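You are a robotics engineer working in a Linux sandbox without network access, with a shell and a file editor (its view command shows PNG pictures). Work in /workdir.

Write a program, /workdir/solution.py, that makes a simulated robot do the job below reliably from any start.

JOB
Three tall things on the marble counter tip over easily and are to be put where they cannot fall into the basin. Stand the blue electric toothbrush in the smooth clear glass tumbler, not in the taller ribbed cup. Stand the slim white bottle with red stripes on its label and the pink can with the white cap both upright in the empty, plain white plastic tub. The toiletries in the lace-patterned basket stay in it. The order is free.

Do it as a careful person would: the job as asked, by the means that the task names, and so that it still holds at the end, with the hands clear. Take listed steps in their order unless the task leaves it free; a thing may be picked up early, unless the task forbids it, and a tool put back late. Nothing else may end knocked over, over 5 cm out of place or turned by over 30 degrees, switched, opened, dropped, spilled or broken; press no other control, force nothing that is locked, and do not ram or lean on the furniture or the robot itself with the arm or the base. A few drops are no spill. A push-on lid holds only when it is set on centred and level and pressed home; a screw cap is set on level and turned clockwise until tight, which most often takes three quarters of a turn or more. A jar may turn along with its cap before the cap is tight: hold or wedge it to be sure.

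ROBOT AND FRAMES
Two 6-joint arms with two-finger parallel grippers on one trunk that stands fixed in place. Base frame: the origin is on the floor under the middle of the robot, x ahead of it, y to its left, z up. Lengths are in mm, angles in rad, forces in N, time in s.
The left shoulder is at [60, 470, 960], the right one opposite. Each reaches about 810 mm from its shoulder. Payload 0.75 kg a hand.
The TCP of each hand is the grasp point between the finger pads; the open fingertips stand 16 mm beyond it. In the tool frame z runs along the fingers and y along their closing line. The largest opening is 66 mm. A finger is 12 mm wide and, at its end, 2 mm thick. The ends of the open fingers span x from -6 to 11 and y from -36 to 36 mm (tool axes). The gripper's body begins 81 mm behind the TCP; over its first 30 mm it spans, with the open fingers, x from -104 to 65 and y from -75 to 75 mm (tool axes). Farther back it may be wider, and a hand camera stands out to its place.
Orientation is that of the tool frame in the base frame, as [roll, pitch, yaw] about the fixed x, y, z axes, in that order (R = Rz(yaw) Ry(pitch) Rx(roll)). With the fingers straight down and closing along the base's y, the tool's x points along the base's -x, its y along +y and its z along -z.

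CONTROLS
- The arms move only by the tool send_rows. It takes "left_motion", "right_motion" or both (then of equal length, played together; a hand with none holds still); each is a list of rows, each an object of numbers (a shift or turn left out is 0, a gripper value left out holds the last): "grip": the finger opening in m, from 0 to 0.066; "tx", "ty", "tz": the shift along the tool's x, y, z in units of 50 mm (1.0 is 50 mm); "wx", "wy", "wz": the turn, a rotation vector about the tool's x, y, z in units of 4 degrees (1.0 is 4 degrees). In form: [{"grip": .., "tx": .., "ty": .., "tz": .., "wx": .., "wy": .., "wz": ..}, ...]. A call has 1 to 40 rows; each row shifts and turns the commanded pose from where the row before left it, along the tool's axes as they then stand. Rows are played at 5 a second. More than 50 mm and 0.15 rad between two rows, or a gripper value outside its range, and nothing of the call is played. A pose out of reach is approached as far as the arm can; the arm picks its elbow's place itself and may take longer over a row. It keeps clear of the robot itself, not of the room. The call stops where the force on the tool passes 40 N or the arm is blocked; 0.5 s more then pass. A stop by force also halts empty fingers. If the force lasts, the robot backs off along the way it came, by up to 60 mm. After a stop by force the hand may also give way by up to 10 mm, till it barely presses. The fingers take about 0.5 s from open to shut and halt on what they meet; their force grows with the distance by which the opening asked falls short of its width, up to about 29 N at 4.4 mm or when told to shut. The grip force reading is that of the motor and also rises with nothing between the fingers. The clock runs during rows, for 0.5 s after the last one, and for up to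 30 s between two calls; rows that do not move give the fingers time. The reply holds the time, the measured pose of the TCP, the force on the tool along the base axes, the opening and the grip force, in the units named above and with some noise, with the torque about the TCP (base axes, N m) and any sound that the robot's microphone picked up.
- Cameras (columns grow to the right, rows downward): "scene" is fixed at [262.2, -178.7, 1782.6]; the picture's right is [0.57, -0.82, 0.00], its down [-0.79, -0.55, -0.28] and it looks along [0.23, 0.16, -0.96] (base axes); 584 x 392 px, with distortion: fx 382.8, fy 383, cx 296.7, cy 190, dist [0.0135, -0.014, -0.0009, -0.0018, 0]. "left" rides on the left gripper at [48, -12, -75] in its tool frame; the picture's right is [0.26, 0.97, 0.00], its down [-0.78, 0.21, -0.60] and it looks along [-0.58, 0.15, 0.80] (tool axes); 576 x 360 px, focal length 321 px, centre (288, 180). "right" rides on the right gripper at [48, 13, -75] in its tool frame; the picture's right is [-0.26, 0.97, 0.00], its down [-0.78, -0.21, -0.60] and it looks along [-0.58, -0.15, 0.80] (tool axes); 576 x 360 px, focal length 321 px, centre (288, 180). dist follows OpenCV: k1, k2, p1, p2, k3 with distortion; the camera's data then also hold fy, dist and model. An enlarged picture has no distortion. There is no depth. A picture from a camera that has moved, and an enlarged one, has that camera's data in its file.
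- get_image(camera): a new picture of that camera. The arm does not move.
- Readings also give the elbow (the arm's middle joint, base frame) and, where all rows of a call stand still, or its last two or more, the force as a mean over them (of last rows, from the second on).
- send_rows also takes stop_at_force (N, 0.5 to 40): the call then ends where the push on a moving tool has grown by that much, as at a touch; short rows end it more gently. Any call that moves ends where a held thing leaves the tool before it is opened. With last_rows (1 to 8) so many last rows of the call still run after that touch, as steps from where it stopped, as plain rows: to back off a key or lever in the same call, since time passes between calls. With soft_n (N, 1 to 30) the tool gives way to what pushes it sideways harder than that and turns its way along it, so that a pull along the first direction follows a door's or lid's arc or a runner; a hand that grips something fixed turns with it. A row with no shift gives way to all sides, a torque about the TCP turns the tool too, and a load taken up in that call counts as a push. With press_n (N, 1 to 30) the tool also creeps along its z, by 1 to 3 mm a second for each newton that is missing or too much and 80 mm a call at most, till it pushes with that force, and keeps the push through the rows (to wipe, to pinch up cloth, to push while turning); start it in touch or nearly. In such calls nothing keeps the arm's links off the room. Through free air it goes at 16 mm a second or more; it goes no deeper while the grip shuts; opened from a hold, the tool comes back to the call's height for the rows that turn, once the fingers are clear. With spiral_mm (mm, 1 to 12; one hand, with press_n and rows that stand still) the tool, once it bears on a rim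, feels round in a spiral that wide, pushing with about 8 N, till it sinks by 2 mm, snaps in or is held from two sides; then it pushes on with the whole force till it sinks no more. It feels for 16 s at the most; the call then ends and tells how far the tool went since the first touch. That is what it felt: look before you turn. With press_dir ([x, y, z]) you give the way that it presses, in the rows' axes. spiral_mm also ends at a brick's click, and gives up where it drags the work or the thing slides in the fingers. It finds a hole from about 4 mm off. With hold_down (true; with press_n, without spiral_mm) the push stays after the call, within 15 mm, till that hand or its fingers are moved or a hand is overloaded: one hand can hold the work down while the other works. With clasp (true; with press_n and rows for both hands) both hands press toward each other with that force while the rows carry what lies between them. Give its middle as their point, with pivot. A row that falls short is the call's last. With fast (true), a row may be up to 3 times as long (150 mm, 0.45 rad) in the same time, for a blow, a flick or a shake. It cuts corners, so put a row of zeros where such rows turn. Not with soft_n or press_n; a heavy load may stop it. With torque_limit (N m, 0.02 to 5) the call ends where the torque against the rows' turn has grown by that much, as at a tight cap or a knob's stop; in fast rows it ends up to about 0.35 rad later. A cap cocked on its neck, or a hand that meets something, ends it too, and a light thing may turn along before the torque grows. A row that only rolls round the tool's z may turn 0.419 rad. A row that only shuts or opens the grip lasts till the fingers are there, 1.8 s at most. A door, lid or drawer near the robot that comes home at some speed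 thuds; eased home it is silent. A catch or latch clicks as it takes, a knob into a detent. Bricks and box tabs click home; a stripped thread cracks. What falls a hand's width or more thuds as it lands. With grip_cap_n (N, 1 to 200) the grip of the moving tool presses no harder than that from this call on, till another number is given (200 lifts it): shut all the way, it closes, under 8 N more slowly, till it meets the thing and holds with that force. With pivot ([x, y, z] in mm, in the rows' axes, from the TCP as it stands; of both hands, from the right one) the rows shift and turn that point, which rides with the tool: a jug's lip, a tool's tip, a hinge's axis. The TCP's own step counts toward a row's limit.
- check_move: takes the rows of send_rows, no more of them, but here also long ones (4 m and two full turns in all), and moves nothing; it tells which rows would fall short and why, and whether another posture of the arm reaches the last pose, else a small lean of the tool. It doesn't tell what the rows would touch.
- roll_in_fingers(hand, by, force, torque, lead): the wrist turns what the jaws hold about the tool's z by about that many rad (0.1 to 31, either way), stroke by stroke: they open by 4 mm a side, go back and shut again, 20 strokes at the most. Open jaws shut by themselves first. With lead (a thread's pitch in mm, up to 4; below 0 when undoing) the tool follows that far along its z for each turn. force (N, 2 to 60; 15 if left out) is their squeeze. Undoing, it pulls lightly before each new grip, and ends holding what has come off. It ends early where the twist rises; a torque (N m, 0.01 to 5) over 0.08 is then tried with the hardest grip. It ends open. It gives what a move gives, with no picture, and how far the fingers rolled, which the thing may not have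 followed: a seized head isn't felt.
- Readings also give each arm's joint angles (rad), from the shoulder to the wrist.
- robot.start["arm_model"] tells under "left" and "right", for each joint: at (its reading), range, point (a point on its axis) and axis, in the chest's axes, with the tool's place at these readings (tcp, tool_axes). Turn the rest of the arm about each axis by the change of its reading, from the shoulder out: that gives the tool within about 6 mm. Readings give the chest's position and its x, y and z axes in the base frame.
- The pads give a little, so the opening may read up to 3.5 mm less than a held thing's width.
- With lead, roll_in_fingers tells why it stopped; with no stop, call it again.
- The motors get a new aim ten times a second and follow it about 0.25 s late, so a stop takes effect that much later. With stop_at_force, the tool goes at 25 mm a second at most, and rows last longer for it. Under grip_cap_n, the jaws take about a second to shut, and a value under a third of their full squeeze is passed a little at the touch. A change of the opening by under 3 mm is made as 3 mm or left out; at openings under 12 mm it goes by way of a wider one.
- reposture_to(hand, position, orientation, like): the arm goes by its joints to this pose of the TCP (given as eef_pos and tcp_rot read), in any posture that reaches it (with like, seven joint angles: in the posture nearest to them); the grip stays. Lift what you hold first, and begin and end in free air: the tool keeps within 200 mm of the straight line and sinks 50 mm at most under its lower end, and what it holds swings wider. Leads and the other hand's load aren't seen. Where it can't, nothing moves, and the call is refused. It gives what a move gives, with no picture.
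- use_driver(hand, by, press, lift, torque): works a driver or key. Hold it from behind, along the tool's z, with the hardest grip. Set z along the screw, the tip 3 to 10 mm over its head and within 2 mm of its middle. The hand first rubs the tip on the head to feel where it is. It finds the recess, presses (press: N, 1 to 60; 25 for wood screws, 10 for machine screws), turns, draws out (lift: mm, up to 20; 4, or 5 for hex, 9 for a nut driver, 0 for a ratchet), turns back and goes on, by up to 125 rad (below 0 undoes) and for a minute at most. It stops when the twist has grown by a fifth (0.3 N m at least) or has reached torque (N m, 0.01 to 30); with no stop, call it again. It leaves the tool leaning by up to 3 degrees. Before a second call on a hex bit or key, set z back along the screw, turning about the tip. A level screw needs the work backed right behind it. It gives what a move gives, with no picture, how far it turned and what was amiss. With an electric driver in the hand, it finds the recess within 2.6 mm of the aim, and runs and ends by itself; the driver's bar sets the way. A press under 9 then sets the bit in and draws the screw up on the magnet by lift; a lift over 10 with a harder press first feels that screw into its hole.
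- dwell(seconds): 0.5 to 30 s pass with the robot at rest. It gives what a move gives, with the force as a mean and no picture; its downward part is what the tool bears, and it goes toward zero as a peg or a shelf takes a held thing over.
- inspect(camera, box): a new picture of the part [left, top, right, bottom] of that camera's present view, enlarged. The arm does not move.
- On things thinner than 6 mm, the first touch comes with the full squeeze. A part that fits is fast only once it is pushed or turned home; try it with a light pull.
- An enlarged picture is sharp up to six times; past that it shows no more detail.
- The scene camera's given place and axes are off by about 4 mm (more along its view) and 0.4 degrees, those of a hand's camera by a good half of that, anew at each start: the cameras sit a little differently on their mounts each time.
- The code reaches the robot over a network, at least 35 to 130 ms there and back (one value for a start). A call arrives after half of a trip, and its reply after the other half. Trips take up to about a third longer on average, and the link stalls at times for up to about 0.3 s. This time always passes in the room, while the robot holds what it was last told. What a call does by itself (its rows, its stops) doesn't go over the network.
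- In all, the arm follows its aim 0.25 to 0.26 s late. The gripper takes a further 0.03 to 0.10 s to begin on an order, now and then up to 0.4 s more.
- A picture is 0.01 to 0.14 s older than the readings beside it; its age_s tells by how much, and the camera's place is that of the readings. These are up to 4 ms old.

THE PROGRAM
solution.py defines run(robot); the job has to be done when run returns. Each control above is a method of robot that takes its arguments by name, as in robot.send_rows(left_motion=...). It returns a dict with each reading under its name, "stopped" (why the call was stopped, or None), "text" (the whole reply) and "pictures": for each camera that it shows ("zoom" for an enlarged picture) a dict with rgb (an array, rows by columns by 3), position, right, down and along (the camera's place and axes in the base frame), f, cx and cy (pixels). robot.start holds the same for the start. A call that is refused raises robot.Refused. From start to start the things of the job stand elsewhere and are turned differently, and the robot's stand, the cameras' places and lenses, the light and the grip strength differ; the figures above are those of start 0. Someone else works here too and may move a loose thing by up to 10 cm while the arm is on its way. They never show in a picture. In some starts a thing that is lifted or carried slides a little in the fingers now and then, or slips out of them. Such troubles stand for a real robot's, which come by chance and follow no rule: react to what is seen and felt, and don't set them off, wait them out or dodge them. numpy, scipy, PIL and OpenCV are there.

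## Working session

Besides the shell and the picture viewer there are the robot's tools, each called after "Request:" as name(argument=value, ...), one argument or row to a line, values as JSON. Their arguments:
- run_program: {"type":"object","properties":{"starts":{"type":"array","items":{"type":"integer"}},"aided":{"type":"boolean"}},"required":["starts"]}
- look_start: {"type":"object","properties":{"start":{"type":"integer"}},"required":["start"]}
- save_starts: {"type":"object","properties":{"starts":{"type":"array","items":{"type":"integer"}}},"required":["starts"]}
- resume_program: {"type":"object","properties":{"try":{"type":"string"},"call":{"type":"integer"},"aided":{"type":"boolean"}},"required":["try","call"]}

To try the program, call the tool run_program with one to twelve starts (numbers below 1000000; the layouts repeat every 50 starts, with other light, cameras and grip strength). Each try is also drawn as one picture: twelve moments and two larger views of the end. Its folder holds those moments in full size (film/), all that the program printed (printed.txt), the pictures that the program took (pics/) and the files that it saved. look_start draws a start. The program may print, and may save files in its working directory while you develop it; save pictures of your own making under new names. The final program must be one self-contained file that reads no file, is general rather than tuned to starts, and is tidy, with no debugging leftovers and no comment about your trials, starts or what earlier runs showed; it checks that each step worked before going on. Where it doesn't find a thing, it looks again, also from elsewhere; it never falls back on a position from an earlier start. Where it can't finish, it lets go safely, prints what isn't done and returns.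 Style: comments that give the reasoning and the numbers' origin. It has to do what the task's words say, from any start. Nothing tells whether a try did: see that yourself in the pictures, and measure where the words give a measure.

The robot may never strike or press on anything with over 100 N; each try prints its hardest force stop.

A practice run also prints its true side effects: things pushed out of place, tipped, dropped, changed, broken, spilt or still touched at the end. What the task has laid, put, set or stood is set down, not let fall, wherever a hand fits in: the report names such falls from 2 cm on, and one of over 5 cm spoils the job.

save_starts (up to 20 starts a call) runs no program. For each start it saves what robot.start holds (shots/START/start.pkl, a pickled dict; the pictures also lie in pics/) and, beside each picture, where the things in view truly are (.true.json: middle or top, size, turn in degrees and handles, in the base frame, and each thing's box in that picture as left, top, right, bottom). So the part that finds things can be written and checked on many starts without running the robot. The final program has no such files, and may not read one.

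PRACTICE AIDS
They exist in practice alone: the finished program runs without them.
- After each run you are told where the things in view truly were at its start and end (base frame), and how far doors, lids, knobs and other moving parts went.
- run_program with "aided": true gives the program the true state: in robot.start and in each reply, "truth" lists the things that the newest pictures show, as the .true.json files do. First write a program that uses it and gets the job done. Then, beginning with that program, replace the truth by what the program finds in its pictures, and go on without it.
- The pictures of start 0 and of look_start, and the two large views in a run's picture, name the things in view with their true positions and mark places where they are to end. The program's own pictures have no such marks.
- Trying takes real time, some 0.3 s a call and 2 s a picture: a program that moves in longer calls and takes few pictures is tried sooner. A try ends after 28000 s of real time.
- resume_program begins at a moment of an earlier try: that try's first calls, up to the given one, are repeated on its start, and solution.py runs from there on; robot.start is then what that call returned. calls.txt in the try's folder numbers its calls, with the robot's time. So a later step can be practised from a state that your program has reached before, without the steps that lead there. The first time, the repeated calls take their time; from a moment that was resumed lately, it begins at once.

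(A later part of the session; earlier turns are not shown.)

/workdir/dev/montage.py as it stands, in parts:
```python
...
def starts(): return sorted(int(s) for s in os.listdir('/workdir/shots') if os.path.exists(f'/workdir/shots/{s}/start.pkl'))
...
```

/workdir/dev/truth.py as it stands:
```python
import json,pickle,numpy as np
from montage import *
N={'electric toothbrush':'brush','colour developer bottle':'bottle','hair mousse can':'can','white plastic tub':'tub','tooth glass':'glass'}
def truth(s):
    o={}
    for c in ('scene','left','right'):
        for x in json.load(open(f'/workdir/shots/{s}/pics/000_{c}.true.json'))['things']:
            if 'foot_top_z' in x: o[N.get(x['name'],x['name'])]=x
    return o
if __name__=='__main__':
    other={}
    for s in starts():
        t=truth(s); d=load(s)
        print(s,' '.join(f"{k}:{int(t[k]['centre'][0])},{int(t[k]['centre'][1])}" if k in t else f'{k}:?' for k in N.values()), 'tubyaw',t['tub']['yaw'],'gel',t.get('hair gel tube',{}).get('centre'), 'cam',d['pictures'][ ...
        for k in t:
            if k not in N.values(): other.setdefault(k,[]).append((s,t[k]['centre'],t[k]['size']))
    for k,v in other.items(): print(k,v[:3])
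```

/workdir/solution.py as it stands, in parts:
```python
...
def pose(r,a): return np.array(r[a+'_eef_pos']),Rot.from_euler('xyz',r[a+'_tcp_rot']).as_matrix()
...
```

View /workdir/dev/o.png

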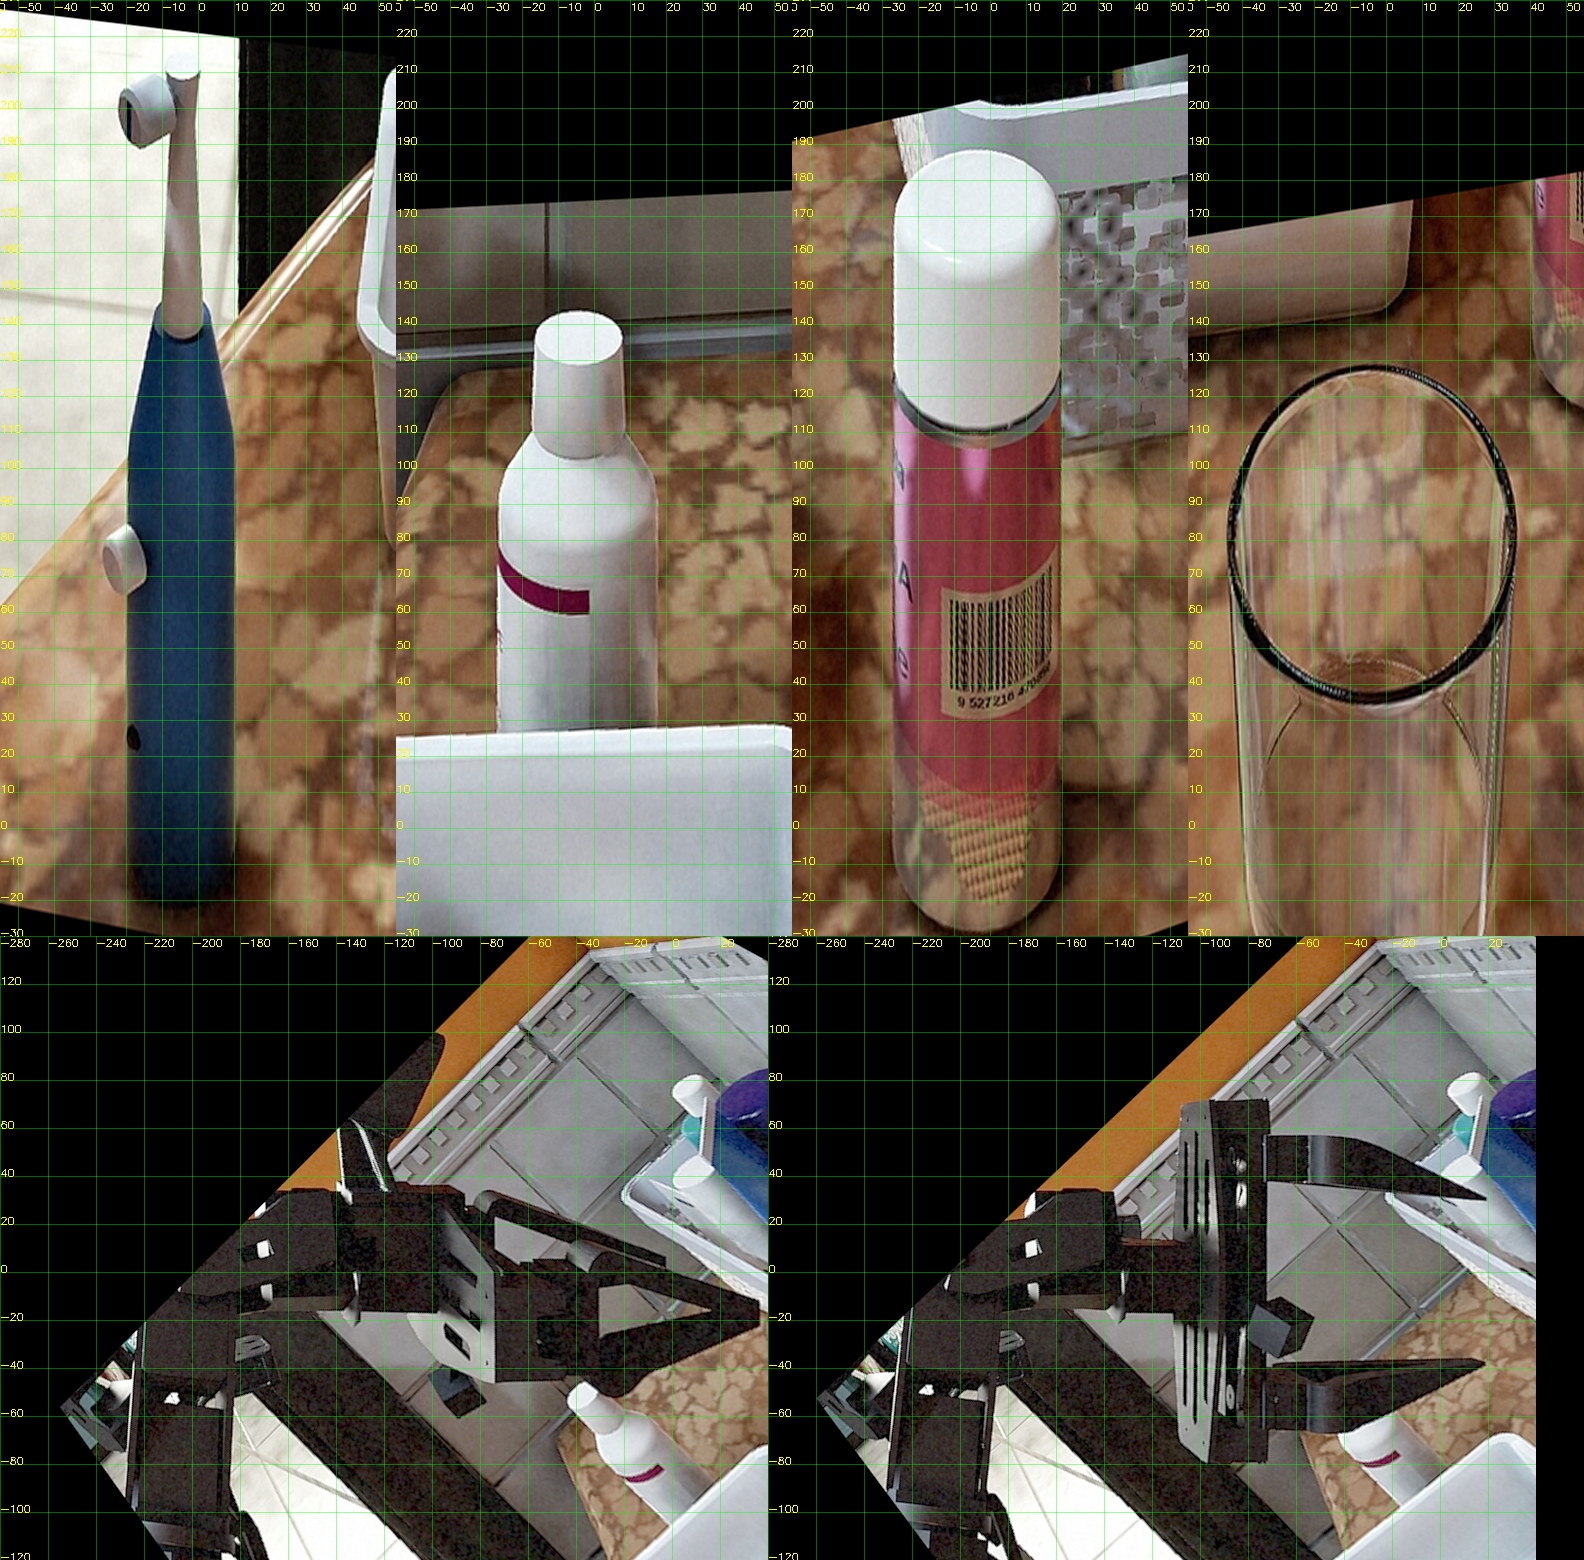

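```bash
mkdir -p /workdir/src; cd /workdir/src; cat > a_head.py <<'E'
"""Stand the toothbrush in the tumbler, and the bottle and the can in the tub.

Lengths are in mm, angles in rad, all in the robot's base frame.
"""
import itertools
from dataclasses import dataclass, replace

import cv2
import numpy as np
from scipy.spatial.transform import Rotation

UP = np.array([0.0, 0.0, 1.0])
COUNTER = 895.0  # height of the marble top


class Trouble(Exception):
    """A step did not work; the caller looks again and decides how to go on."""


def unit(v):
    return v / np.linalg.norm(v, axis=-1, keepdims=True)


def heading(angle):
    return np.stack([np.cos(angle), np.sin(angle), np.zeros_like(angle)], -1)


def wrap(angle):
    return (angle + np.pi) % (2 * np.pi) - np.pi


E
cat > b_world.py <<'E'
# ---------------------------------------------------------------------------
# The things and the room. All sizes were measured in enlarged pictures.
# ---------------------------------------------------------------------------

# Outlines of the three tall things, as (height over the foot, radius).
PROFILE = {
    "brush": np.array([(0, 14), (4, 15), (110, 15), (126, 12.5), (147, 7.5), (148, 5.5),
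                       (200, 3.2), (215, 4.5)]),
    "bottle": np.array([(0, 20), (3, 22), (98, 22), (104, 20.5), (115, 13.5), (117, 13),
                        (142, 12)]),
    "can": np.array([(0, 22), (2, 23), (130, 23), (134, 22.5), (173, 22), (178, 20),
                     (180, 17)]),
}
# Each is held high up, so that it hangs plumb and the hand stays over the rims:
# the brush by its neck (far from its button at 90), the others by their caps.
GRIP_HEIGHT = {"brush": 162.0, "bottle": 126.0, "can": 150.0}
HOME = {"brush": "glass", "bottle": "tub", "can": "tub"}
FLOOR = {"glass": 12.0, "tub": 4.0}  # inner floor over the counter
RIM = {"glass": 92.0, "tub": 78.0}
GLASS_RADIUS = 38.5  # middle of the tumbler's rim
TUB_HALF = np.array([60.5, 78.0])  # outer edge of the tub's lip
TUB_CORNER = 14.0
TUB_FLOOR_HALF = np.array([47.0, 64.5])


def radius_at(name, height):
    return np.interp(height, *PROFILE[name].T)


def length_of(name):
    return PROFILE[name][-1, 0]


@dataclass
class Thing:
    """A loose thing: the middle of its foot, its axis and (the tub) its turn."""
    name: str
    foot: np.ndarray
    axis: np.ndarray
    yaw: float = 0.0

    def at(self, height):
        return self.foot + np.multiply.outer(height, self.axis)


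def prism(x, y, top, half=(0, 0), yaw=0.0, radius=0.0, wall=0.0):
    """An upright solid: a rectangle grown by radius; with wall, only its shell."""
    return (x, y, COUNTER + top, half[0], half[1], yaw, radius, wall)


def fixtures(shift):
    """What stands fixed round the work, given the room's shift against the robot."""
    solids = np.array([
        prism(1330, 0, 2000, half=(500, 2000)),  # back wall with the mirror's frame
        prism(838, 825, 2000, half=(500, 500)),  # door post
        prism(930, 813, 2000, half=(500, 500)),  # tiled side wall
        prism(750, 142, 128, half=(55, 130), yaw=-0.12, radius=16),  # basket
        prism(768, 125, 215, half=(5, 95), yaw=-0.12, radius=28),  # its back row
        prism(712, 64, 237, half=(28, 0), yaw=0.79, radius=14),  # gel tube in it
        prism(714, 143, 177, radius=19),  # deodorant in it
        prism(719, 208, 143, half=(0, 30), yaw=-0.09, radius=10),  # floss card in it
        prism(804, -105, 56, radius=31),  # wax tin
        prism(794, -188, 125, radius=43),  # ribbed cup
        prism(752, -490, 85, half=(0, 105), radius=42),  # taps
        prism(640, -493, 300, half=(120, 0), radius=16),  # spout
    ])
    solids[:, :2] += shift
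    return solids


def solids_of(thing):
    """Prisms that enclose a loose thing."""
    x, y, z = thing.foot
    if thing.name == "glass":
        return [prism(x, y, RIM["glass"], radius=GLASS_RADIUS, wall=2)]
    if thing.name == "tub":
        return [prism(x, y, RIM["tub"], TUB_HALF - TUB_CORNER, thing.yaw, TUB_CORNER - 4, wall=4)]
    # (from, to, radius): the brush's button and head stand out to 23 and 20.
    parts = {"brush": [(0, 100, 23), (100, 140, 15), (140, 195, 8), (195, 215, 20)],
             "bottle": [(0, 108, 22), (108, 142, 13)],
             "can": [(0, 180, 23)]}[thing.name]
    lean = np.hypot(*thing.axis[:2])
    yaw = np.arctan2(thing.axis[1], thing.axis[0])
    solids = []
    for low, high, radius in parts:
        x, y, _ = thing.at((low + high) / 2)
        top = max(thing.at(low)[2], thing.at(high)[2]) + radius * lean - COUNTER
        solids.append(prism(x, y, top, ((high - low) / 2 * lean, 0), yaw, radius))
    return solids


def gather(room, things, without=()):
    loose = [s for t in things.values() if t.name not in without for s in solids_of(t)]
    return np.vstack([room] + loose)


def gap_to(solids, centres, radii):
    """Least gap between spheres (..., k, 3) and the solids or the counter."""
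    c = centres.astype(np.float32)
    gap = c[..., 2] - np.float32(COUNTER)
    for x, y, top, hx, hy, yaw, radius, wall in solids.astype(np.float32):
        dx, dy = c[..., 0] - x, c[..., 1] - y
        u = np.abs(dx * np.cos(yaw) + dy * np.sin(yaw)) - hx
        v = np.abs(dy * np.cos(yaw) - dx * np.sin(yaw)) - hy
        side = np.sqrt(np.maximum(u, 0) ** 2 + np.maximum(v, 0) ** 2) - radius
        side += np.minimum(np.maximum(u, v), 0)
        if wall:
            side = np.abs(side) - wall
        over = c[..., 2] - top
        outside = np.sqrt(np.maximum(side, 0) ** 2 + np.maximum(over, 0) ** 2)
        gap = np.minimum(gap, outside + np.minimum(np.maximum(side, over), 0))
    return (gap - radii).min(-1)


E
cat > c_arm.py <<'E'
# ---------------------------------------------------------------------------
# The arms. A pose is (x, y, z, yaw, pitch, roll): the fingers point along the
# compass bearing yaw, pitch below level, and close level when roll is 0.
# ---------------------------------------------------------------------------

UPPER_ARM, FOREARM, HAND = 305.9, 300.0, 199.7  # from robot.start["arm_model"]
SHOULDER = {"left": np.array([60.0, 470.0, 960.0]), "right": np.array([60.0, -470.0, 960.0])}
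SIDE = {"left": 1, "right": -1}
OPEN = 66.0
# Over the robot's own table, where an arm hides nothing of the counter.
PARK = {side: np.array([125.0, 190.0 * s, 1130.0, -0.9 * s, 1.3, 0.0]) for side, s in SIDE.items()}

# Spheres (x, y, z, radius) in tool axes. A finger's y counts from its inner face.
FINGER = np.array([(2, 2, 12, 5), (-2, 4, 0, 5), (6, 4, 0, 5), (-6, 7, -15, 7), (10, 7, -15, 7),
                   (-9, 11, -32, 9), (13, 11, -32, 9), (-10, 14, -55, 14), (14, 14, -55, 14)])
PALM = np.array([(x, y, -93, 19) for x in (-10, 12) for y in (-58, -30, 0, 30, 58)]
                + [(0, 0, -125, 32), (0, 0, -160, 32), (0, 0, -200, 40),
                   (-45, 0, -125, 18), (-78, 0, -112, 33)])
# Spheres along the forearm, as (distance from the elbow, radius).
FOREARM_SPHERES = np.array([(0, 52), (50, 42), (100, 30), (140, 30), (180, 34), (215, 40),
                            (255, 44)])


def axes_of(pose):
    """The tool's axes as the columns of a matrix, for any stack of poses."""
    yaw, pitch, roll = pose[..., 3], pose[..., 4, None], pose[..., 5, None]
    ahead, across = heading(yaw), heading(yaw + np.pi / 2)
    z = ahead * np.cos(pitch) - UP * np.sin(pitch)
    under = -ahead * np.sin(pitch) - UP * np.cos(pitch)
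    return np.stack([under * np.cos(roll) + across * np.sin(roll),
                     across * np.cos(roll) - under * np.sin(roll), z], -1)


def pose_of(position, axes, like):
    """The pose for a place and axes, with angles near to those of like."""
    z = axes[:, 2]
    # With the fingers nearly plumb, yaw and roll are one turn: the roll is kept.
    y = axes[:, 1] * np.cos(like[5]) + axes[:, 0] * np.sin(like[5])
    yaw = np.arctan2(-y[0], y[1])
    if abs(z[2]) < 0.95:
        yaw += wrap(2 * (np.arctan2(z[1], z[0]) - yaw)) / 2
    pitch = np.arctan2(-z[2], z @ heading(yaw))
    across = heading(yaw + np.pi / 2)
    roll = np.arctan2(axes[:, 0] @ across, axes[:, 1] @ across)
    angles = like[3:] + wrap(np.array([yaw, pitch, roll]) - like[3:])
    return np.concatenate([position, angles])


def shifted(pose, shift):
    return pose + np.concatenate([shift, np.zeros_like(shift)], -1)


def posture(side, pose):
    """Elbow, wrist, the wrist's three angles and how far the joints are from trouble.

    That slack is in mm, an angle counting 100 mm a radian. Trouble is a joint's
    stop, a stretched arm, or a straight wrist, where its two roll axes line up.
    """
    axes = axes_of(pose)
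    wrist = pose[..., :3] - HAND * axes[..., 2]
    out = wrist - SHOULDER[side]
    span = np.linalg.norm(out, axis=-1)
    bearing = np.arctan2(out[..., 1], out[..., 0])
    rise = np.arcsin(out[..., 2] / span) + np.arccos(np.clip(
        (UPPER_ARM ** 2 + span ** 2 - FOREARM ** 2) / (2 * UPPER_ARM * span), -1, 1))
    elbow = SHOULDER[side] + UPPER_ARM * (heading(bearing) * np.cos(rise)[..., None]
                                          + UP * np.sin(rise)[..., None])
    z = unit(wrist - elbow)
    y = heading(bearing + np.pi / 2)
    m = np.stack([np.cross(y, z), y, z], -2) @ axes
    twist = np.arctan2(m[..., 1, 2], m[..., 0, 2])
    bend = np.arccos(np.clip(m[..., 2, 2], -1, 1))
    roll = np.arctan2(m[..., 2, 1], -m[..., 2, 0])
    slack = np.minimum.reduce([
        UPPER_ARM + FOREARM - 3 - span, span - 220, 100 * (2.2 - rise), 100 * (bend - 0.17),
        100 * (2.15 - bend), 100 * (2.8 - np.abs(twist)), 100 * (3.0 - np.abs(roll))])
    return elbow, wrist, np.stack([twist, bend, roll], -1), slack


def arm_spheres(side, pose, opening=OPEN, load=None):
    """Spheres that enclose the arm, its hand and what that holds; and the slack."""
    fingers = [(FINGER + [0, opening / 2, 0, 0]) * [1, s, 1, 1] for s in (1, -1)]
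    camera = [(49, -13 * SIDE[side], -83, 17)]
    hand = np.vstack([PALM, camera] + fingers + ([] if load is None else [load]))
    elbow, wrist, _, slack = posture(side, pose)
    share = FOREARM_SPHERES[:, :1] / FOREARM
    centres = np.concatenate([
        elbow[..., None, :] * (1 - share) + wrist[..., None, :] * share,
        pose[..., None, :3] + hand[:, :3] @ np.swapaxes(axes_of(pose), -1, -2)], -2)
    return centres, np.concatenate([FOREARM_SPHERES[:, 1], hand[:, 3]]), slack


def load_spheres(held):
    """Spheres round a thing whose foot and axis are given in tool axes."""
    heights = np.arange(12.0, length_of(held.name), 22.0)
    return np.column_stack([held.at(heights), np.maximum(radius_at(held.name, heights), 12) + 2])


def clearance(side, pose, solids, opening=OPEN, load=None):
    centres, radii, slack = arm_spheres(side, pose, opening, load)
    return gap_to(solids, centres, radii), slack


def risk(gap, slack):
    """Cost of a pose. The arm is some 5 to 10 mm off its plan, which sets the scale."""
    soft = np.exp(-np.maximum(gap, 0) / 8) + 0.3 * np.exp(-np.maximum(slack, 0) / 8)
    return soft + np.maximum(-gap, 0) / 4 + 3 * (slack < 0) + np.maximum(-slack, 0) / 4


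def path_steps(path):
    """Length of each step of a path; a turn counts as the way the wrist goes round."""
    step = np.diff(path, axis=-2)
    return np.sqrt((step[..., :3] ** 2).sum(-1) + ((HAND * step[..., 3:]) ** 2).sum(-1))


def route(side, start, goal, solids, opening=OPEN, load=None, tilt=True):
    """A smooth path from start to goal that keeps well clear, and its least gap.

    It is a Bezier curve whose three inner points are found by the cross-entropy
    method. Without tilt, pitch and roll go evenly, so that a load stays upright.
    """
    rng = np.random.default_rng(0)

    def curves(inner, count):
        t = np.linspace(0, 1, count)[:, None]
        k = np.arange(5)
        weights = np.array([1, 4, 6, 4, 1]) * t ** k * (1 - t) ** (4 - k)
        ends = np.ones(inner.shape[:-2] + (1, 1))
        return weights @ np.concatenate([ends * start, inner, ends * goal], -2)

    def cost(paths):
        steps = path_steps(paths)
        danger = risk(*clearance(side, paths, solids, opening, load))[..., 1:]
        spin = np.abs(np.diff(posture(side, paths)[2], axis=-2)).max(-1)
        return ((steps + 5) * (0.02 + danger)).sum(-1) + (2 * spin + 10 * spin ** 2).sum(-1)

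    line = np.linspace(start, goal, 5)[1:4]
    free = np.array([1, 1, 1, 1, tilt, 0]) * min(1.0, 0.3 + path_steps(np.array([start, goal]))[0] / 300)
    best = None
    for lift, width in ((50, 1.0), (150, 1.6), (0, 2.2)):
        mean = shifted(line, np.tile(lift * UP, (3, 1)))
        spread = width * np.array([70, 70, 70, 0.35, 0.3, 0]) * free * np.ones((3, 1))
        elite = np.array([line, mean])
        for _ in range(9):
            tries = np.concatenate([elite, mean + spread * rng.standard_normal((70, 3, 6))])
            elite = tries[np.argsort(cost(curves(tries, 26)))[:10]]
            mean, spread = elite.mean(0), 0.4 * spread + 0.6 * elite.std(0)
        path = curves(elite[0], 120)
        gap, slack = clearance(side, path, solids, opening, load)
        spin = np.abs(np.diff(posture(side, path)[2], axis=0)).max()
        # The ends are given, so the way between them need be no better than they are.
        sound = slack.min() >= min(0, slack[0], slack[-1]) - 0.5 and spin < 0.5
        least = gap.min() if sound else -np.inf
        if best is None or least > best[1]:
            best = path, least
        if least >= min(20, gap[0] - 3, gap[-1] - 3):
            break
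    return best


E
cat > d_plan.py <<'E'
# ---------------------------------------------------------------------------
# Choosing the order, the arm and the hand's bearing. No thing is in reach from
# straight above, so each is taken on a slant and set down at that same pitch.
# ---------------------------------------------------------------------------

STAND_OFF = 75.0  # from here the hand comes straight in; the tips are then clear of the can
HOVER = 22.0  # a carried foot waits this high over a rim
LIFT = 25.0  # a thing rises straight by this much before it is carried off
PITCHES = np.radians(np.arange(12, 61, 6))
BEARINGS = np.radians(np.arange(-90, 121, 7.5))


@dataclass
class Job:
    """One thing's move: the arm, and the hand's poses at the take and the set-down."""
    name: str
    side: str
    take: np.ndarray
    put: np.ndarray
    cost: float


def way_in(pose):
    """Direction of the last approach: along the fingers, but at least 35 degrees down."""
    pitch = np.maximum(pose[..., 4, None], 0.6)
    return heading(pose[..., 3]) * np.cos(pitch) - UP * np.sin(pitch)


def backed_off(pose, distance):
    return shifted(pose, -distance * way_in(pose))


def release_width(name):
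    """Wide enough to leave the thing with 9 mm a side, no wider: its neighbour is near."""
    return OPEN if name == "brush" else min(OPEN, 2 * radius_at(name, GRIP_HEIGHT[name]) + 22)


def pose_costs(side, point, solids, rise, opening):
    """Cost, for every pitch and bearing, of coming in to a point and rising from it."""
    pitch, bearing = np.meshgrid(PITCHES, -SIDE[side] * BEARINGS, indexing="ij")
    poses = np.zeros(pitch.shape + (6,))
    poses[..., :3], poses[..., 3], poses[..., 4] = point, bearing, pitch
    stages = np.stack([poses, backed_off(poses, STAND_OFF / 3), backed_off(poses, STAND_OFF * 2 / 3),
                       backed_off(poses, STAND_OFF), poses + [0, 0, rise / 2, 0, 0, 0],
                       poses + [0, 0, rise, 0, 0, 0]], -2)
    reachable = posture(side, stages)[3].min(-1) > 0
    cost = np.full(pitch.shape, np.inf)
    if reachable.any():
        danger = risk(*clearance(side, stages[reachable], solids, opening))
        cost[reachable] = danger.max(-1) + danger.mean(-1)
    return poses, cost


def put_costs(side, name, spot, solids):
    home = HOME[name]
    return pose_costs(side, spot + GRIP_HEIGHT[name] * UP, solids,
                      RIM[home] - FLOOR[home] + HOVER, release_width(name))


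def jobs_for(name, spot, room, things):
    """The best way, for each arm and pitch, to bring a thing to a spot; cheapest first."""
    solids = gather(room, things, without=[name])
    jobs = []
    for side in SIDE:
        takes, take_cost = pose_costs(side, things[name].at(GRIP_HEIGHT[name]), solids, LIFT, OPEN)
        if np.isinf(take_cost).all():
            continue
        puts, put_cost = put_costs(side, name, spot, solids)
        # The arm's errors cancel best when the wrist stands alike at both ends.
        change = posture(side, takes)[2][:, :, None] - posture(side, puts)[2][:, None]
        total = take_cost[:, :, None] + put_cost[:, None] + 0.03 * (change ** 2).sum(-1)
        total += 0.1 * (PITCHES[:, None, None] - 0.7) ** 2  # the camera sees most at 40 degrees
        for k, table in enumerate(total):
            i, j = np.unravel_index(table.argmin(), table.shape)
            if np.isfinite(table[i, j]):
                jobs.append(Job(name, side, takes[k, i], puts[k, j], table[i, j]))
    return sorted(jobs, key=lambda job: job.cost)


def in_tub_axes(tub, point):
    offset = point - tub.foot
    return np.stack([offset @ heading(tub.yaw), offset @ heading(tub.yaw + np.pi / 2)], -1)


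def is_in(thing, vessel):
    if vessel.name == "glass":
        return np.hypot(*(thing.foot - vessel.foot)[:2]) < GLASS_RADIUS - 8
    return bool((np.abs(in_tub_axes(vessel, thing.foot)) < TUB_FLOOR_HALF - 5).all())


def spots_for(name, things):
    """Where a thing's foot may be set down."""
    vessel = things[HOME[name]]
    floor = vessel.foot + FLOOR[vessel.name] * UP
    if vessel.name == "glass":
        return [floor]
    axes = np.array([heading(vessel.yaw), heading(vessel.yaw + np.pi / 2)])
    mate = things.get("can" if name == "bottle" else "bottle")
    if mate is None or not is_in(mate, vessel):
        # Toward a corner, 12 mm from two walls, which leaves the second one the most room.
        return [floor + (TUB_FLOOR_HALF - 35) * (i, j) @ axes for i in (1, -1) for j in (1, -1)]
    grid = np.stack(np.meshgrid(np.arange(-24, 25.0), np.arange(-42, 43.0)), -1).reshape(-1, 2)
    to_wall = (TUB_FLOOR_HALF - np.abs(grid)).min(-1) - 23
    to_mate = np.linalg.norm(grid - in_tub_axes(vessel, mate.foot), axis=-1) - 45
    # The slanted wall guides a foot, while a touch may topple the mate: it gets 7 mm more.
    return [floor + grid[np.minimum(to_wall, to_mate - 7).argmax()] @ axes]


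def plan(todo, room, things):
    """Tries every order and spot. Gives the first moves, those of the best plan first."""
    firsts = []
    for name in todo:
        rest = [other for other in todo if other != name]
        for spot in spots_for(name, things):
            jobs = jobs_for(name, spot, room, things)
            if not jobs:
                continue
            later = 0.0
            if rest:
                after = plan(rest, room, {**things, name: Thing(name, spot, UP)})
                later = after[0].cost if after else 50.0
            firsts += [replace(job, cost=job.cost + later) for job in jobs[:4]]
    return sorted(firsts, key=lambda job: job.cost)


E
cat > ../dev/lib.py <<'E'
import glob
def src(parts): return ''.join(open(f).read() for f in sorted(glob.glob('/workdir/src/[a-z]_*.py')) if f.split('/')[-1][0] in parts)
def loadlib(parts,g): exec(compile(src(parts),'lib','exec'),g)
E
cd ../dev; cat > tplan.py <<'E'
from lib import *; loadlib('abcd',globals())
from geo import *
import time,sys
DY={7:0,8:0,9:0,13:50,14:0,15:0,20:50,22:-50,25:50,26:0,28:-50,30:-100,34:0}
GL={2:(590,-175),7:(570,-140),8:(545,-170),10:(570,-270),15:(580,-165),26:(560,-150),28:(600,-240)}
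def layout(s):
    t=truth(s); dy=t['hair gel tube']['centre'][1]-64 if 'hair gel tube' in t else DY[s]
    th={k:Thing(k,np.array([*(t[k]['centre'][:2] if k in t else GL[s]),895.]),UP,np.radians(t[k]['yaw']) if k=='tub' else 0.) for k in N.values()}
    return dy,th
if __name__=='__main__':
  for s in [int(a) for a in sys.argv[1:]] or starts():
    dy,things=layout(s); room=fixtures([0,dy]); todo=list(HOME); out=f'{s:2d}'
    t0=time.time()
    while todo:
        J=plan(todo,room,things)
        if not J: out+=' NONE '+str(todo); break
        j=J[0]; sol=gather(room,things,[j.name]); al=gather(room,things)
        g1=min(clearance(j.side,backed_off(j.take,d),sol)[0] for d in (0,25,50,75)); g2=min(clearance(j.side,backed_off(j.put,d),sol,release_width(j.name))[0] for d in (0,25,50,75))
        R=axes_of(j.take); held=Thing(j.name,R.T@(-GRIP_HEIGHT[j.name]*UP),R.T@UP)
        r1=route(j.side,PARK[j.side],backed_off(j.take,STAND_OFF),al)[1]
        h=HOME[j.name]
        r2=route(j.side,shifted(j.take,LIFT*UP),shifted(j.put,(RIM[h]-FLOOR[h]+HOVER)*UP),sol,46,load_spheres(held),False)[1]
        things[j.name]=Thing(j.name,j.put[:3]-GRIP_HEIGHT[j.name]*UP,UP)
        r3=route(j.side,backed_off(j.put,STAND_OFF),PARK[j.side],gather(room,things))[1]
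        out+=f' | {j.name:6s} {j.side[0]} p{np.degrees(j.take[4]):.0f} y{np.degrees(j.take[3]):4.0f}{np.degrees(j.put[3]):4.0f} g{g1:3.0f}{g2:3.0f} r{r1:3.0f}{r2:3.0f}{r3:3.0f}'
        todo.remove(j.name)
    print(out,f'{time.time()-t0:.0f}s',flush=True)
E
python3 tplan.py
```

```text
 0 | bottle l p30 y  -7 -30 g 66 34 r 48 13 48 | can    r p42 y  30  22 g 26 35 r 33 12 33 | brush  r p36 y  60  53 g 91 68 r 38 20 38 2s
 1 | bottle l p36 y   7 -22 g 62 42 r 48 13 48 | can    r p36 y  22  22 g 31 34 r 35 12 35 | brush  r p42 y  60  53 g 75 67 r 35 20 35 2s
 2 | brush  r p30 y   7   0 g 71 69 r 38 20 38 | bottle l p30 y  -7 -30 g 64 36 r 48 13 48 | can    l p36 y -15 -38 g 33 31 r 35 12 35 2s
 3 | brush  r p30 y   0   0 g 74 65 r 38 20 38 | bottle l p30 y   7 -15 g 47 38 r 48 13 48 | can    r p18 y   0  22 g 23 34 r 33 12 35 2s
 4 | brush  r p42 y  75  68 g 72 67 r 35 20 35 | bottle l p18 y  30 -30 g 19 27 r 48 13 48 | can    r p18 y  60  68 g 24 39 r 27 12 35 2s
 5 | bottle l p36 y  22  -7 g 45 42 r 48 13 48 | can    r p42 y  38  53 g 29 37 r 29 12 33 | brush  r p36 y   7   7 g 73 68 r 38 20 38 2s
 6 | bottle l p36 y  68  -7 g 21 40 r 48 13 48 | can    r p24 y  30  15 g 23 32 r 32 12 35 | brush  r p30 y  15   7 g 70 69 r 38 20 38 2s
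 7 | can    l p24 y -15 -15 g 48 48 r 35 12 35 | brush  r p30 y  68  60 g 63 69 r 38 20 38 | bottle l p42 y -15 -22 g 24 32 r 41 13 48 2s
 8 | can    r p24 y  45  30 g 24 41 r 35 12 35 | brush  r p36 y   7   0 g 88 68 r 38 20 38 | bottle l p24 y  30  -0 g 38 30 r 48 13 48 2s
 9 | bottle l p36 y  -7 -45 g 31 38 r 48 13 48 | can    r p18 y  45  75 g 25 44 r 35 12 35 | brush  r p42 y  38  15 g 67 54 r 35 20 35 2s
10 | can    r p18 y  -7  -7 g 25 41 r 35 12 35 | brush  r p42 y  53  53 g 71 59 r 35 20 35 | bottle l p24 y  22 -45 g 38 20 r 48 13 48 2s
11 | bottle l p24 y  15 -22 g 49 30 r 48 13 48 | can    r p24 y  60  60 g 32 29 r 35 12 35 | brush  r p36 y  53  53 g 65 68 r 38 20 38 2s
12 | brush  r p36 y   0  -7 g 71 68 r 38 20 38 | can    r p36 y  15  15 g 64 64 r 35 12 35 | bottle l p24 y   7 -30 g 66 30 r 48 13 48 3s
13 | brush  r p36 y  15   7 g 70 68 r 38 20 38 | can    l p18 y -22 -15 g 44 42 r 35 12 35 | bottle l p60 y -15 -53 g 44 29 r 47 13 47 2s
14 | bottle l p36 y  -7 -15 g 41 42 r 48 13 48 | can    r p24 y  68  90 g 34 30 r 35 12 35 | brush  r p42 y  75  68 g 77 67 r 35 20 35 3s
15 | brush  r p30 y  68  60 g 58 69 r 38 20 38 | bottle l p30 y  22  -7 g 40 40 r 48 13 48 | can    r p12 y   0  30 g 19 20 r 34 12 34 2s
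16 | brush  r p24 y   7   7 g 66 70 r 37 20 37 | can    l p30 y  -7 -22 g 47 58 r 35 12 35 | bottle l p42 y  15 -15 g 62 32 r 48 13 48 2s
17 | brush  r p42 y   7   0 g 78 67 r 35 20 35 | can    r p24 y  15  15 g 39 48 r 35 12 35 | bottle l p36 y   7 -15 g 48 31 r 48 13 48 2s
18 | bottle l p24 y  15 -38 g 45 25 r 48 13 48 | can    r p18 y  60  60 g 22 26 r 26 12 35 | brush  r p36 y  60  53 g 56 68 r 38 20 38 2s
19 | brush  r p36 y  15   7 g 72 68 r 38 20 38 | bottle l p36 y  30   7 g 54 41 r 48 13 48 | can    l p24 y -30  15 g 31 30 r 35 12 35 2s
20 | bottle l p36 y  -0  -7 g 40 41 r 48 13 48 | can    r p18 y  53  22 g 20 39 r 35 12 35 | brush  r p24 y   7   7 g 64 70 r 37 20 37 2s
21 | bottle l p30 y  38 -15 g 21 39 r 48 13 48 | can    r p24 y  38   7 g 24 19 r 35 12 35 | brush  r p36 y  68  60 g 76 68 r 38 20 38 2s
22 | can    r p30 y  60  82 g 42 42 r 35 12 35 | brush  r p42 y  82  68 g 98 67 r 35 20 35 | bottle l p30 y -15 -30 g 42 31 r 48 13 48 2s
24 | can    r p30 y   7 -15 g 30 35 r 35 12 35 | brush  r p36 y  68  60 g 80 68 r 38 20 38 | bottle l p18 y  15 -22 g 27 30 r 48 13 48 2s
25 | can    r p12 y  45  90 g 30 24 r 34 12 24 | brush  r p42 y  15   7 g 70 67 r 35 20 35 | bottle l p42 y   7  -7 g 53 32 r 48 13 48 2s
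26 | can    r p18 y  53  15 g 22 42 r 26 12 35 | brush  r p36 y   7   7 g 63 68 r 38 20 38 | bottle l p42 y  22 -30 g 36 24 r 48 13 48 2s
27 | can    l p24 y -15  -7 g 46 48 r 35 12 35 | brush  r p30 y  15   7 g 80 69 r 38 20 38 | bottle l p48 y  -7 -15 g 35 34 r 47 13 47 2s
28 | can    r p18 y   0   7 g 28 40 r 35 12 35 | brush  r p36 y  53  53 g 93 68 r 38 20 38 | bottle l p18 y   7 -22 g 55 23 r 48 13 48 2s
29 | bottle l p30 y  -7 -30 g 52 34 r 48 13 48 | can    r p36 y  22   0 g 30 34 r 35 12 35 | brush  r p42 y  60  53 g 66 67 r 35 20 35 2s
30 | can    r p18 y  53  90 g 24 29 r 35 12 35 | brush  r p42 y   0 -22 g 86 67 r 35 20 35 | bottle r p30 y  15 -22 g 59 31 r 48 13 48 2s
31 | brush  r p30 y  22   7 g 77 69 r 38 16 38 | can    l p18 y -22 -15 g 36 42 r 35 12 35 | bottle l p54 y  -0 -53 g 37 28 r 39 13 47 2s
32 | bottle l p30 y  -7 -30 g 45 34 r 48 13 48 | brush  r p42 y  60  60 g 64 67 r 35 20 35 | can    l p30 y  -7 -22 g 36 44 r 35 12 35 2s
33 | brush  r p30 y  68  60 g 63 47 r 38 19 38 | bottle l p30 y -15 -22 g 36 40 r 48 13 48 | can    r p42 y   7  38 g 36 36 r 33 12 33 3s
34 | bottle l p30 y  -7 -22 g 44 34 r 48 13 48 | can    r p18 y  15   0 g 26 38 r 30 12 35 | brush  r p36 y  75  68 g 80 68 r 38 20 38 2s
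35 | bottle l p30 y   7 -15 g 53 43 r 48 13 48 | can    r p12 y  53  98 g 29 15 r 34 12 33 | brush  r p36 y  68  60 g 85 68 r 38 20 38 2s
```

```bash
cd /workdir/src; cat > e_drive.py <<'E'
# ---------------------------------------------------------------------------
# Driving an arm
# ---------------------------------------------------------------------------

# Longest step of a row (five a second) in free air, with a load, and close to things.
FREE, CARRY, CLOSE = 36.0, 20.0, 9.0


class Arm:
    """One arm. Rows count from the commanded pose, so that is kept here as aim."""

    def __init__(self, robot, side):
        self.robot, self.side = robot, side
        self.pose = np.array([0, 0, 0, 0, np.pi / 2, 0.0])
        self.read(robot.start)
        self.aim = self.pose.copy()

    def read(self, reply):
        axes = Rotation.from_euler("xyz", reply[self.side + "_tcp_rot"]).as_matrix()
        self.pose = pose_of(np.array(reply[self.side + "_eef_pos"]), axes, self.pose)
        self.width = reply[self.side + "_grip_width"]
        self.force = np.array(reply[self.side + "_wrist_force"])

    def send(self, poses, grip=None, **options):
        """Plays the poses as rows. Gives why the call was cut short, or None."""
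        chain = np.vstack([self.aim, poses])
        axes = axes_of(chain)
        shifts = np.einsum("nji,nj->ni", axes[:-1], np.diff(chain[:, :3], axis=0)) / 50
        turns = Rotation.from_matrix(np.swapaxes(axes[:-1], 1, 2) @ axes[1:]).as_rotvec(True) / 4
        rows = [dict(zip(("tx", "ty", "tz", "wx", "wy", "wz"), map(float, row)))
                for row in np.hstack([shifts, turns])]
        if grip is not None:
            for row, width in zip(rows, np.broadcast_to(grip, len(rows))):
                row["grip"] = float(width) / 1000
        reply = self.robot.send_rows(**{self.side + "_motion": rows}, **options)
        self.pose = chain[-1]
        self.read(reply)
        cut = reply["stopped"] or ("out of reach" if "out of reach" in reply["text"] else None)
        # A call that is cut short leaves the command where the tool is.
        self.aim = self.pose.copy() if cut else chain[-1]
        return cut

    def follow(self, path, pace, **options):
        """Goes along a path that begins at aim, easing in and out of it."""
        spin = np.abs(wrap(np.diff(posture(self.side, path)[2], axis=0))).max(-1)
        # The wrist's joints are held to about 0.17 rad a row at the free pace.
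        way = np.concatenate([[0], np.cumsum(np.maximum(path_steps(path), 210 * spin) + 1e-6)])
        pieces = int(way[-1] / pace / 34) + 1  # a call takes 40 rows
        count = int(way[-1] / pieces / pace) + 3
        speed = np.minimum(np.minimum(np.arange(count) + 1, count - np.arange(count)), 3)
        if speed.sum() * pace / 3 < way[-1] / pieces:
            speed = np.insert(speed, count // 2, speed.max())
        for piece in range(pieces):
            marks = (piece + np.cumsum(speed) / speed.sum()) * way[-1] / pieces
            cut = self.send(np.column_stack([np.interp(marks, way, c) for c in path.T]), **options)
            if cut:
                return cut
        return None

    def go(self, goal, pace=CLOSE, **options):
        """Moves the command straight to goal."""
        return self.follow(np.linspace(self.aim, goal, 12), pace, **options)

    def shift(self, by, pace=CLOSE, **options):
        return self.go(shifted(self.aim, by), pace, **options)

    def settle(self, goal, within=1.5):
        """The soft joints stop short of the command: adds what is missing, a few times."""
        for _ in range(4):
            miss = goal - self.pose
            if np.linalg.norm(miss[:3]) < within:
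                return
            aim = self.aim + miss * 0.9
            if np.linalg.norm((aim - goal)[:3]) > 25 or posture(self.side, aim)[3] < -2.5:
                return
            cut = self.send(np.linspace(self.aim, aim, 3)[1:])
            if cut:
                raise Trouble(f"the {self.side} arm was stopped: {cut}")

    def grip(self, width, rows=4, **options):
        self.send(np.tile(self.aim, (rows, 1)), grip=width, **options)


E
cat > f_cam.py <<'E'
# ---------------------------------------------------------------------------
# Pictures
# ---------------------------------------------------------------------------

class View:
    """A picture with its camera: a pinhole, as enlarged and hand pictures are."""

    def __init__(self, picture):
        self.rgb = picture["rgb"]
        self.position = np.asarray(picture["position"], float)
        self.axes = np.array([picture["right"], picture["down"], picture["along"]], float)
        self.f = picture["f"]
        self.centre = np.array([picture["cx"], picture["cy"]]) - 0.5  # in array indices
        self.size = np.array(self.rgb.shape[1::-1])

    def project(self, points):
        local = (points - self.position) @ self.axes.T
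        return local[..., :2] / np.maximum(local[..., 2:], 1.0) * self.f + self.centre


def corners(low, high):
    return np.array(list(itertools.product(*zip(low, high))))


def enlarge(robot, low, high, tiles=1):
    """The scene camera's view of a box, pieced together from tiles x tiles enlargements."""
    whole = View(robot.start["pictures"]["scene"])
    pixels = whole.project(corners(low, high))
    first = np.clip(pixels.min(0), 0, whole.size - 40)
    last = np.clip(pixels.max(0), first + 40, whole.size)
    step = (last - first) / tiles
    parts = []
    for cell in itertools.product(range(tiles), repeat=2):
        box = np.concatenate([np.maximum(first + step * cell - 3, 0),
                              np.minimum(first + step * cell + step + 3, whole.size)])
        parts.append(robot.inspect(camera="scene", box=[int(b) for b in box])["pictures"]["zoom"])
    if tiles == 1:
        return View(parts[0])
    f = min(part["f"] for part in parts)
    centre = (whole.centre - first) * f / whole.f
    size = tuple(int(n) for n in (last - first) * f / whole.f)
    rgb = np.zeros(size[::-1] + (3,), np.uint8)
    for part in map(View, parts):
        scale = f / part.f
        move = np.column_stack([scale * np.eye(2), centre - scale * part.centre])
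        inside = cv2.warpAffine(np.full(part.rgb.shape[:2], 255, np.uint8), move, size) == 255
        rgb[inside] = cv2.warpAffine(part.rgb, move, size)[inside]
    return View({**parts[0], "rgb": rgb, "f": f, "cx": centre[0] + 0.5, "cy": centre[1] + 0.5})


E
cat > ../dev/aided1.py <<'E'
import pickle
NAMES={'electric toothbrush':'brush','colour developer bottle':'bottle','hair mousse can':'can','white plastic tub':'tub','tooth glass':'glass'}
class Rec:
    def __init__(s,r): s.r=r; s.start=r.start; s.Refused=r.Refused; s.T={}; s.log=[]; s.note(r.start)
    def note(s,rep):
        s.now={}
        for x in rep.get('truth') or []:
            if 'foot_top_z' in x: s.T[NAMES.get(x['name'],x['name'])]=x; s.now[NAMES.get(x['name'],x['name'])]=x
    def __getattr__(s,n):
        def f(**k):
            rep=getattr(s.r,n)(**k); s.note(rep)
            if rep.get('stopped'): print('   STOP',rep['stopped'])
            for l in rep['text'].split('\n'):
                if 'sound' in l or 'reach' in l or 'heard' in l: print('   TXT',l)
            return rep
        return f
def run(robot):
    robot=Rec(robot); log=[]
    arms={s:Arm(robot,s) for s in SIDE}
    def keep(tag,view,arm=None,name=None):
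        log.append(dict(tag=tag,name=name,view=dict(view.__dict__),truth={k:dict(v) for k,v in robot.T.items()},now=list(robot.now),side=arm and arm.side,poses={s:a.pose.copy() for s,a in arms.items()},width=arm and arm.width))
    def hand(tag,arm,name):
        keep(tag,View(robot.get_image(camera=arm.side)['pictures'][arm.side]),arm,name); show(tag,arm,name)
    def show(tag,arm,name):
        x=robot.now.get(name)
        print(f'  {tag:8s} pose {arm.pose[:3].round(1)} {np.degrees(arm.pose[3:]).round(1)} aim-pose {(arm.aim-arm.pose)[:3].round(1)} w {arm.width} F {arm.force}',x and (x['centre'],x['tilt'],x['foot_top_z']))
    def things():
        o={}
        for k in NAMES.values():
            x=robot.T[k]; o[k]=Thing(k,np.array([*x['centre'][:2],x['foot_top_z'][0]]),UP,np.radians(x['yaw']) if k=='tub' else 0.)
        return o
    def survey():
        keep('survey',enlarge(robot,[330,-420,895],[800,420,1115],2))
    for s,a in arms.items():
        up=a.aim.copy(); up[0]-=70; up[2]=max(up[2],1130); up[4]=1.4
        a.go(up,FREE); a.go(PARK[s],FREE)
    survey()
    for k in ('hair gel tube','hair wax tin','deodorant stick','lace pattern basket'):
        if k in robot.T: dy=robot.T[k]['centre'][1]-{'hair gel tube':64,'hair wax tin':-105,'deodorant stick':143,'lace pattern basket':142}[k]
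    room=fixtures([0,dy]); todo=list(HOME)
    try:
      while todo:
        th=things(); j=plan(todo,room,th)[0]; a=arms[j.side]; n=j.name; h=HOME[n]
        print(n,j.side,j.take[:3],np.degrees(j.take[3:]).round(),j.put[:3].round(1),np.degrees(j.put[3:]).round())
        pre=backed_off(j.take,STAND_OFF)
        a.follow(route(a.side,a.aim,pre,gather(room,th))[0],FREE); a.settle(pre,3)
        hand('pre',a,n); keep('pre_scene',enlarge(robot,[330,-350,895],[780,350,1115]),a,n)
        t2=things()
        if any(np.linalg.norm(t2[k].foot-th[k].foot)>5 for k in th):
            print('MOVED',{k:t2[k].foot-th[k].foot for k in th}); a.follow(route(a.side,a.aim,PARK[a.side],gather(room,t2))[0],FREE); survey(); continue
        a.shift(way_in(pre)*40); hand('mid',a,n)
        a.shift(way_in(pre)*35); a.settle(j.take); hand('at',a,n)
        a.grip(np.linspace(a.width,0,8),8); hand('shut',a,n)
        a.shift(LIFT*UP); hand('lift',a,n)
        R=axes_of(j.take); held=Thing(n,R.T@(-GRIP_HEIGHT[n]*UP),R.T@UP); rise=RIM[h]-FLOOR[h]+HOVER
        hov=shifted(j.put,rise*UP)
        a.follow(route(a.side,a.aim,hov,gather(room,th,[n]),a.width,load_spheres(held),False)[0],CARRY); show('arrive',a,n); a.settle(hov)
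        hand('hover',a,n); keep('hover_scene',enlarge(robot,j.put[:3]-[130,130,170],j.put[:3]+[130,130,110]),a,n); show('hover',a,n)
        t2=things()
        if np.linalg.norm(t2[h].foot-th[h].foot)>5: print('MOVED home',t2[h].foot-th[h].foot)
        a.shift(-(rise-15)*UP); a.settle(shifted(j.put,15*UP)); hand('low',a,n)
        for i in range(6):
            a.shift(-4*UP); show('down',a,n)
        hand('down',a,n)
        a.grip(np.linspace(a.width,release_width(n),4)); hand('open',a,n)
        a.shift(-way_in(j.put)*STAND_OFF); hand('back',a,n)
        todo.remove(n)
        a.follow(route(a.side,a.aim,PARK[a.side],gather(room,things()))[0],FREE,grip=OPEN); survey()
    finally:
        pickle.dump(log,open('log.pkl','wb'))
E
cd ..; cat src/[a-f]_*.py dev/aided1.py > solution.py
```

```text
(no output)
```

Request:
run_program(
  starts=[0],
  aided=true,
)

```text
start 0: the program crashed; ended at 6 s after 4 calls; force stops 0; side effects: none; picture: runs/005_start0/film.png
truly, at the start (base frame, mm): electric toothbrush middle [409.0, -196.0, 1002.0], turned 86.0 degrees; tooth glass top [593.0, -194.0, 907.0], turned 0.0 degrees; colour developer bottle middle [572.0, 104.0, 966.0], turned 161.0 degrees; white plastic tub top [436.0, -54.0, 899.0], turned -110.0 degrees; hair mousse can middle [630.0, -105.0, 985.0], turned 41.0 degrees; electric toothbrush head middle [421.0, -197.0, 1103.0], turned to -0.0 degrees (shut 0.0, open 360.0); white plastic tub middle [436.0, -54.0, 934.0], turned -110.0 degrees; tooth glass middle [593.0, -194.0, 941.0], turned 0.0 degrees; hair gel tube middle [712.0, 64.0, 1015.0], turned -135.0 degrees; deodorant stick middle [714.0, 143.0, 985.0], turned -110.0 degrees
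truly, at the end (base frame, mm): electric toothbrush middle [409.0, -196.0, 1002.0], turned 86.0 degrees; tooth glass top [593.0, -194.0, 907.0], turned 0.0 degrees; colour developer bottle middle [572.0, 104.0, 966.0], turned 161.0 degrees; white plastic tub top [436.0, -54.0, 899.0], turned -110.0 degrees; hair mousse can middle [630.0, -105.0, 985.0], turned 41.0 degrees; electric toothbrush head middle [421.0, -197.0, 1103.0], turned to -0.0 degrees (shut 0.0, open 360.0); white plastic tub middle [436.0, -54.0, 934.0], turned -110.0 degrees; tooth glass middle [593.0, -194.0, 941.0], turned 0.0 degrees
truly, parts that move: electric toothbrush head turns from 0 (shut) to 360 (open) degrees: -0 at the start, -0 to -0 on the way, -0 at the end
Traceback (most recent call last):
  File "solution.py", line 599, in run
    a.go(up,FREE); a.go(PARK[s],FREE)
                   ~~~~^^^^^^^^^^^^^^
  File "solution.py", line 492, in go
    return self.follow(np.linspace(self.aim, goal, 12), pace, **options)
           ~~~~~~~~~~~^^^^^^^^^^^^^^^^^^^^^^^^^^^^^^^^^^^^^^^^^^^^^^^^^^
  File "solution.py", line 485, in follow
    cut = self.send(np.column_stack([np.interp(marks, way, c) for c in path.T]), **options)
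  File "solution.py", line 465, in send
    reply = self.robot.send_rows(**{self.side + "_motion": rows}, **options)
  File "solution.py", line 574, in f
    rep=getattr(s.r,n)(**k); s.note(rep)
Refused: row 4 steps farther than a row can; nothing moved
```

```bash
cd /workdir; python3 - <<'E'
s=open('src/e_drive.py').read()
s=s.replace('''        # The wrist's joints are held to about 0.17 rad a row at the free pace.
        way = np.concatenate([[0], np.cumsum(np.maximum(path_steps(path), 210 * spin) + 1e-6)])
''','''        turns = Rotation.from_matrix(axes_of(path))
        turn = (turns[:-1].inv() * turns[1:]).magnitude()
        # At the free pace a row turns the tool by 0.13 rad at most (0.15 is the limit),
        # and a joint of the wrist by 0.17.
        steps = np.maximum.reduce([path_steps(path), 275 * turn, 210 * spin]) + 1e-6
        way = np.concatenate([[0], np.cumsum(steps)])
''')
s=s.replace('''        count = int(way[-1] / pieces / pace) + 3
        speed = np.minimum(np.minimum(np.arange(count) + 1, count - np.arange(count)), 3)
        if speed.sum() * pace / 3 < way[-1] / pieces:
            speed = np.insert(speed, count // 2, speed.max())
''','''        count = int(way[-1] / pieces / pace) + 3
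        speed = np.minimum(np.minimum(np.arange(count) + 1, count - np.arange(count)), 3)
''')
open('src/e_drive.py','w').write(s)
E
cat src/[a-f]_*.py dev/aided1.py > solution.py
```

```text
(no output)
```

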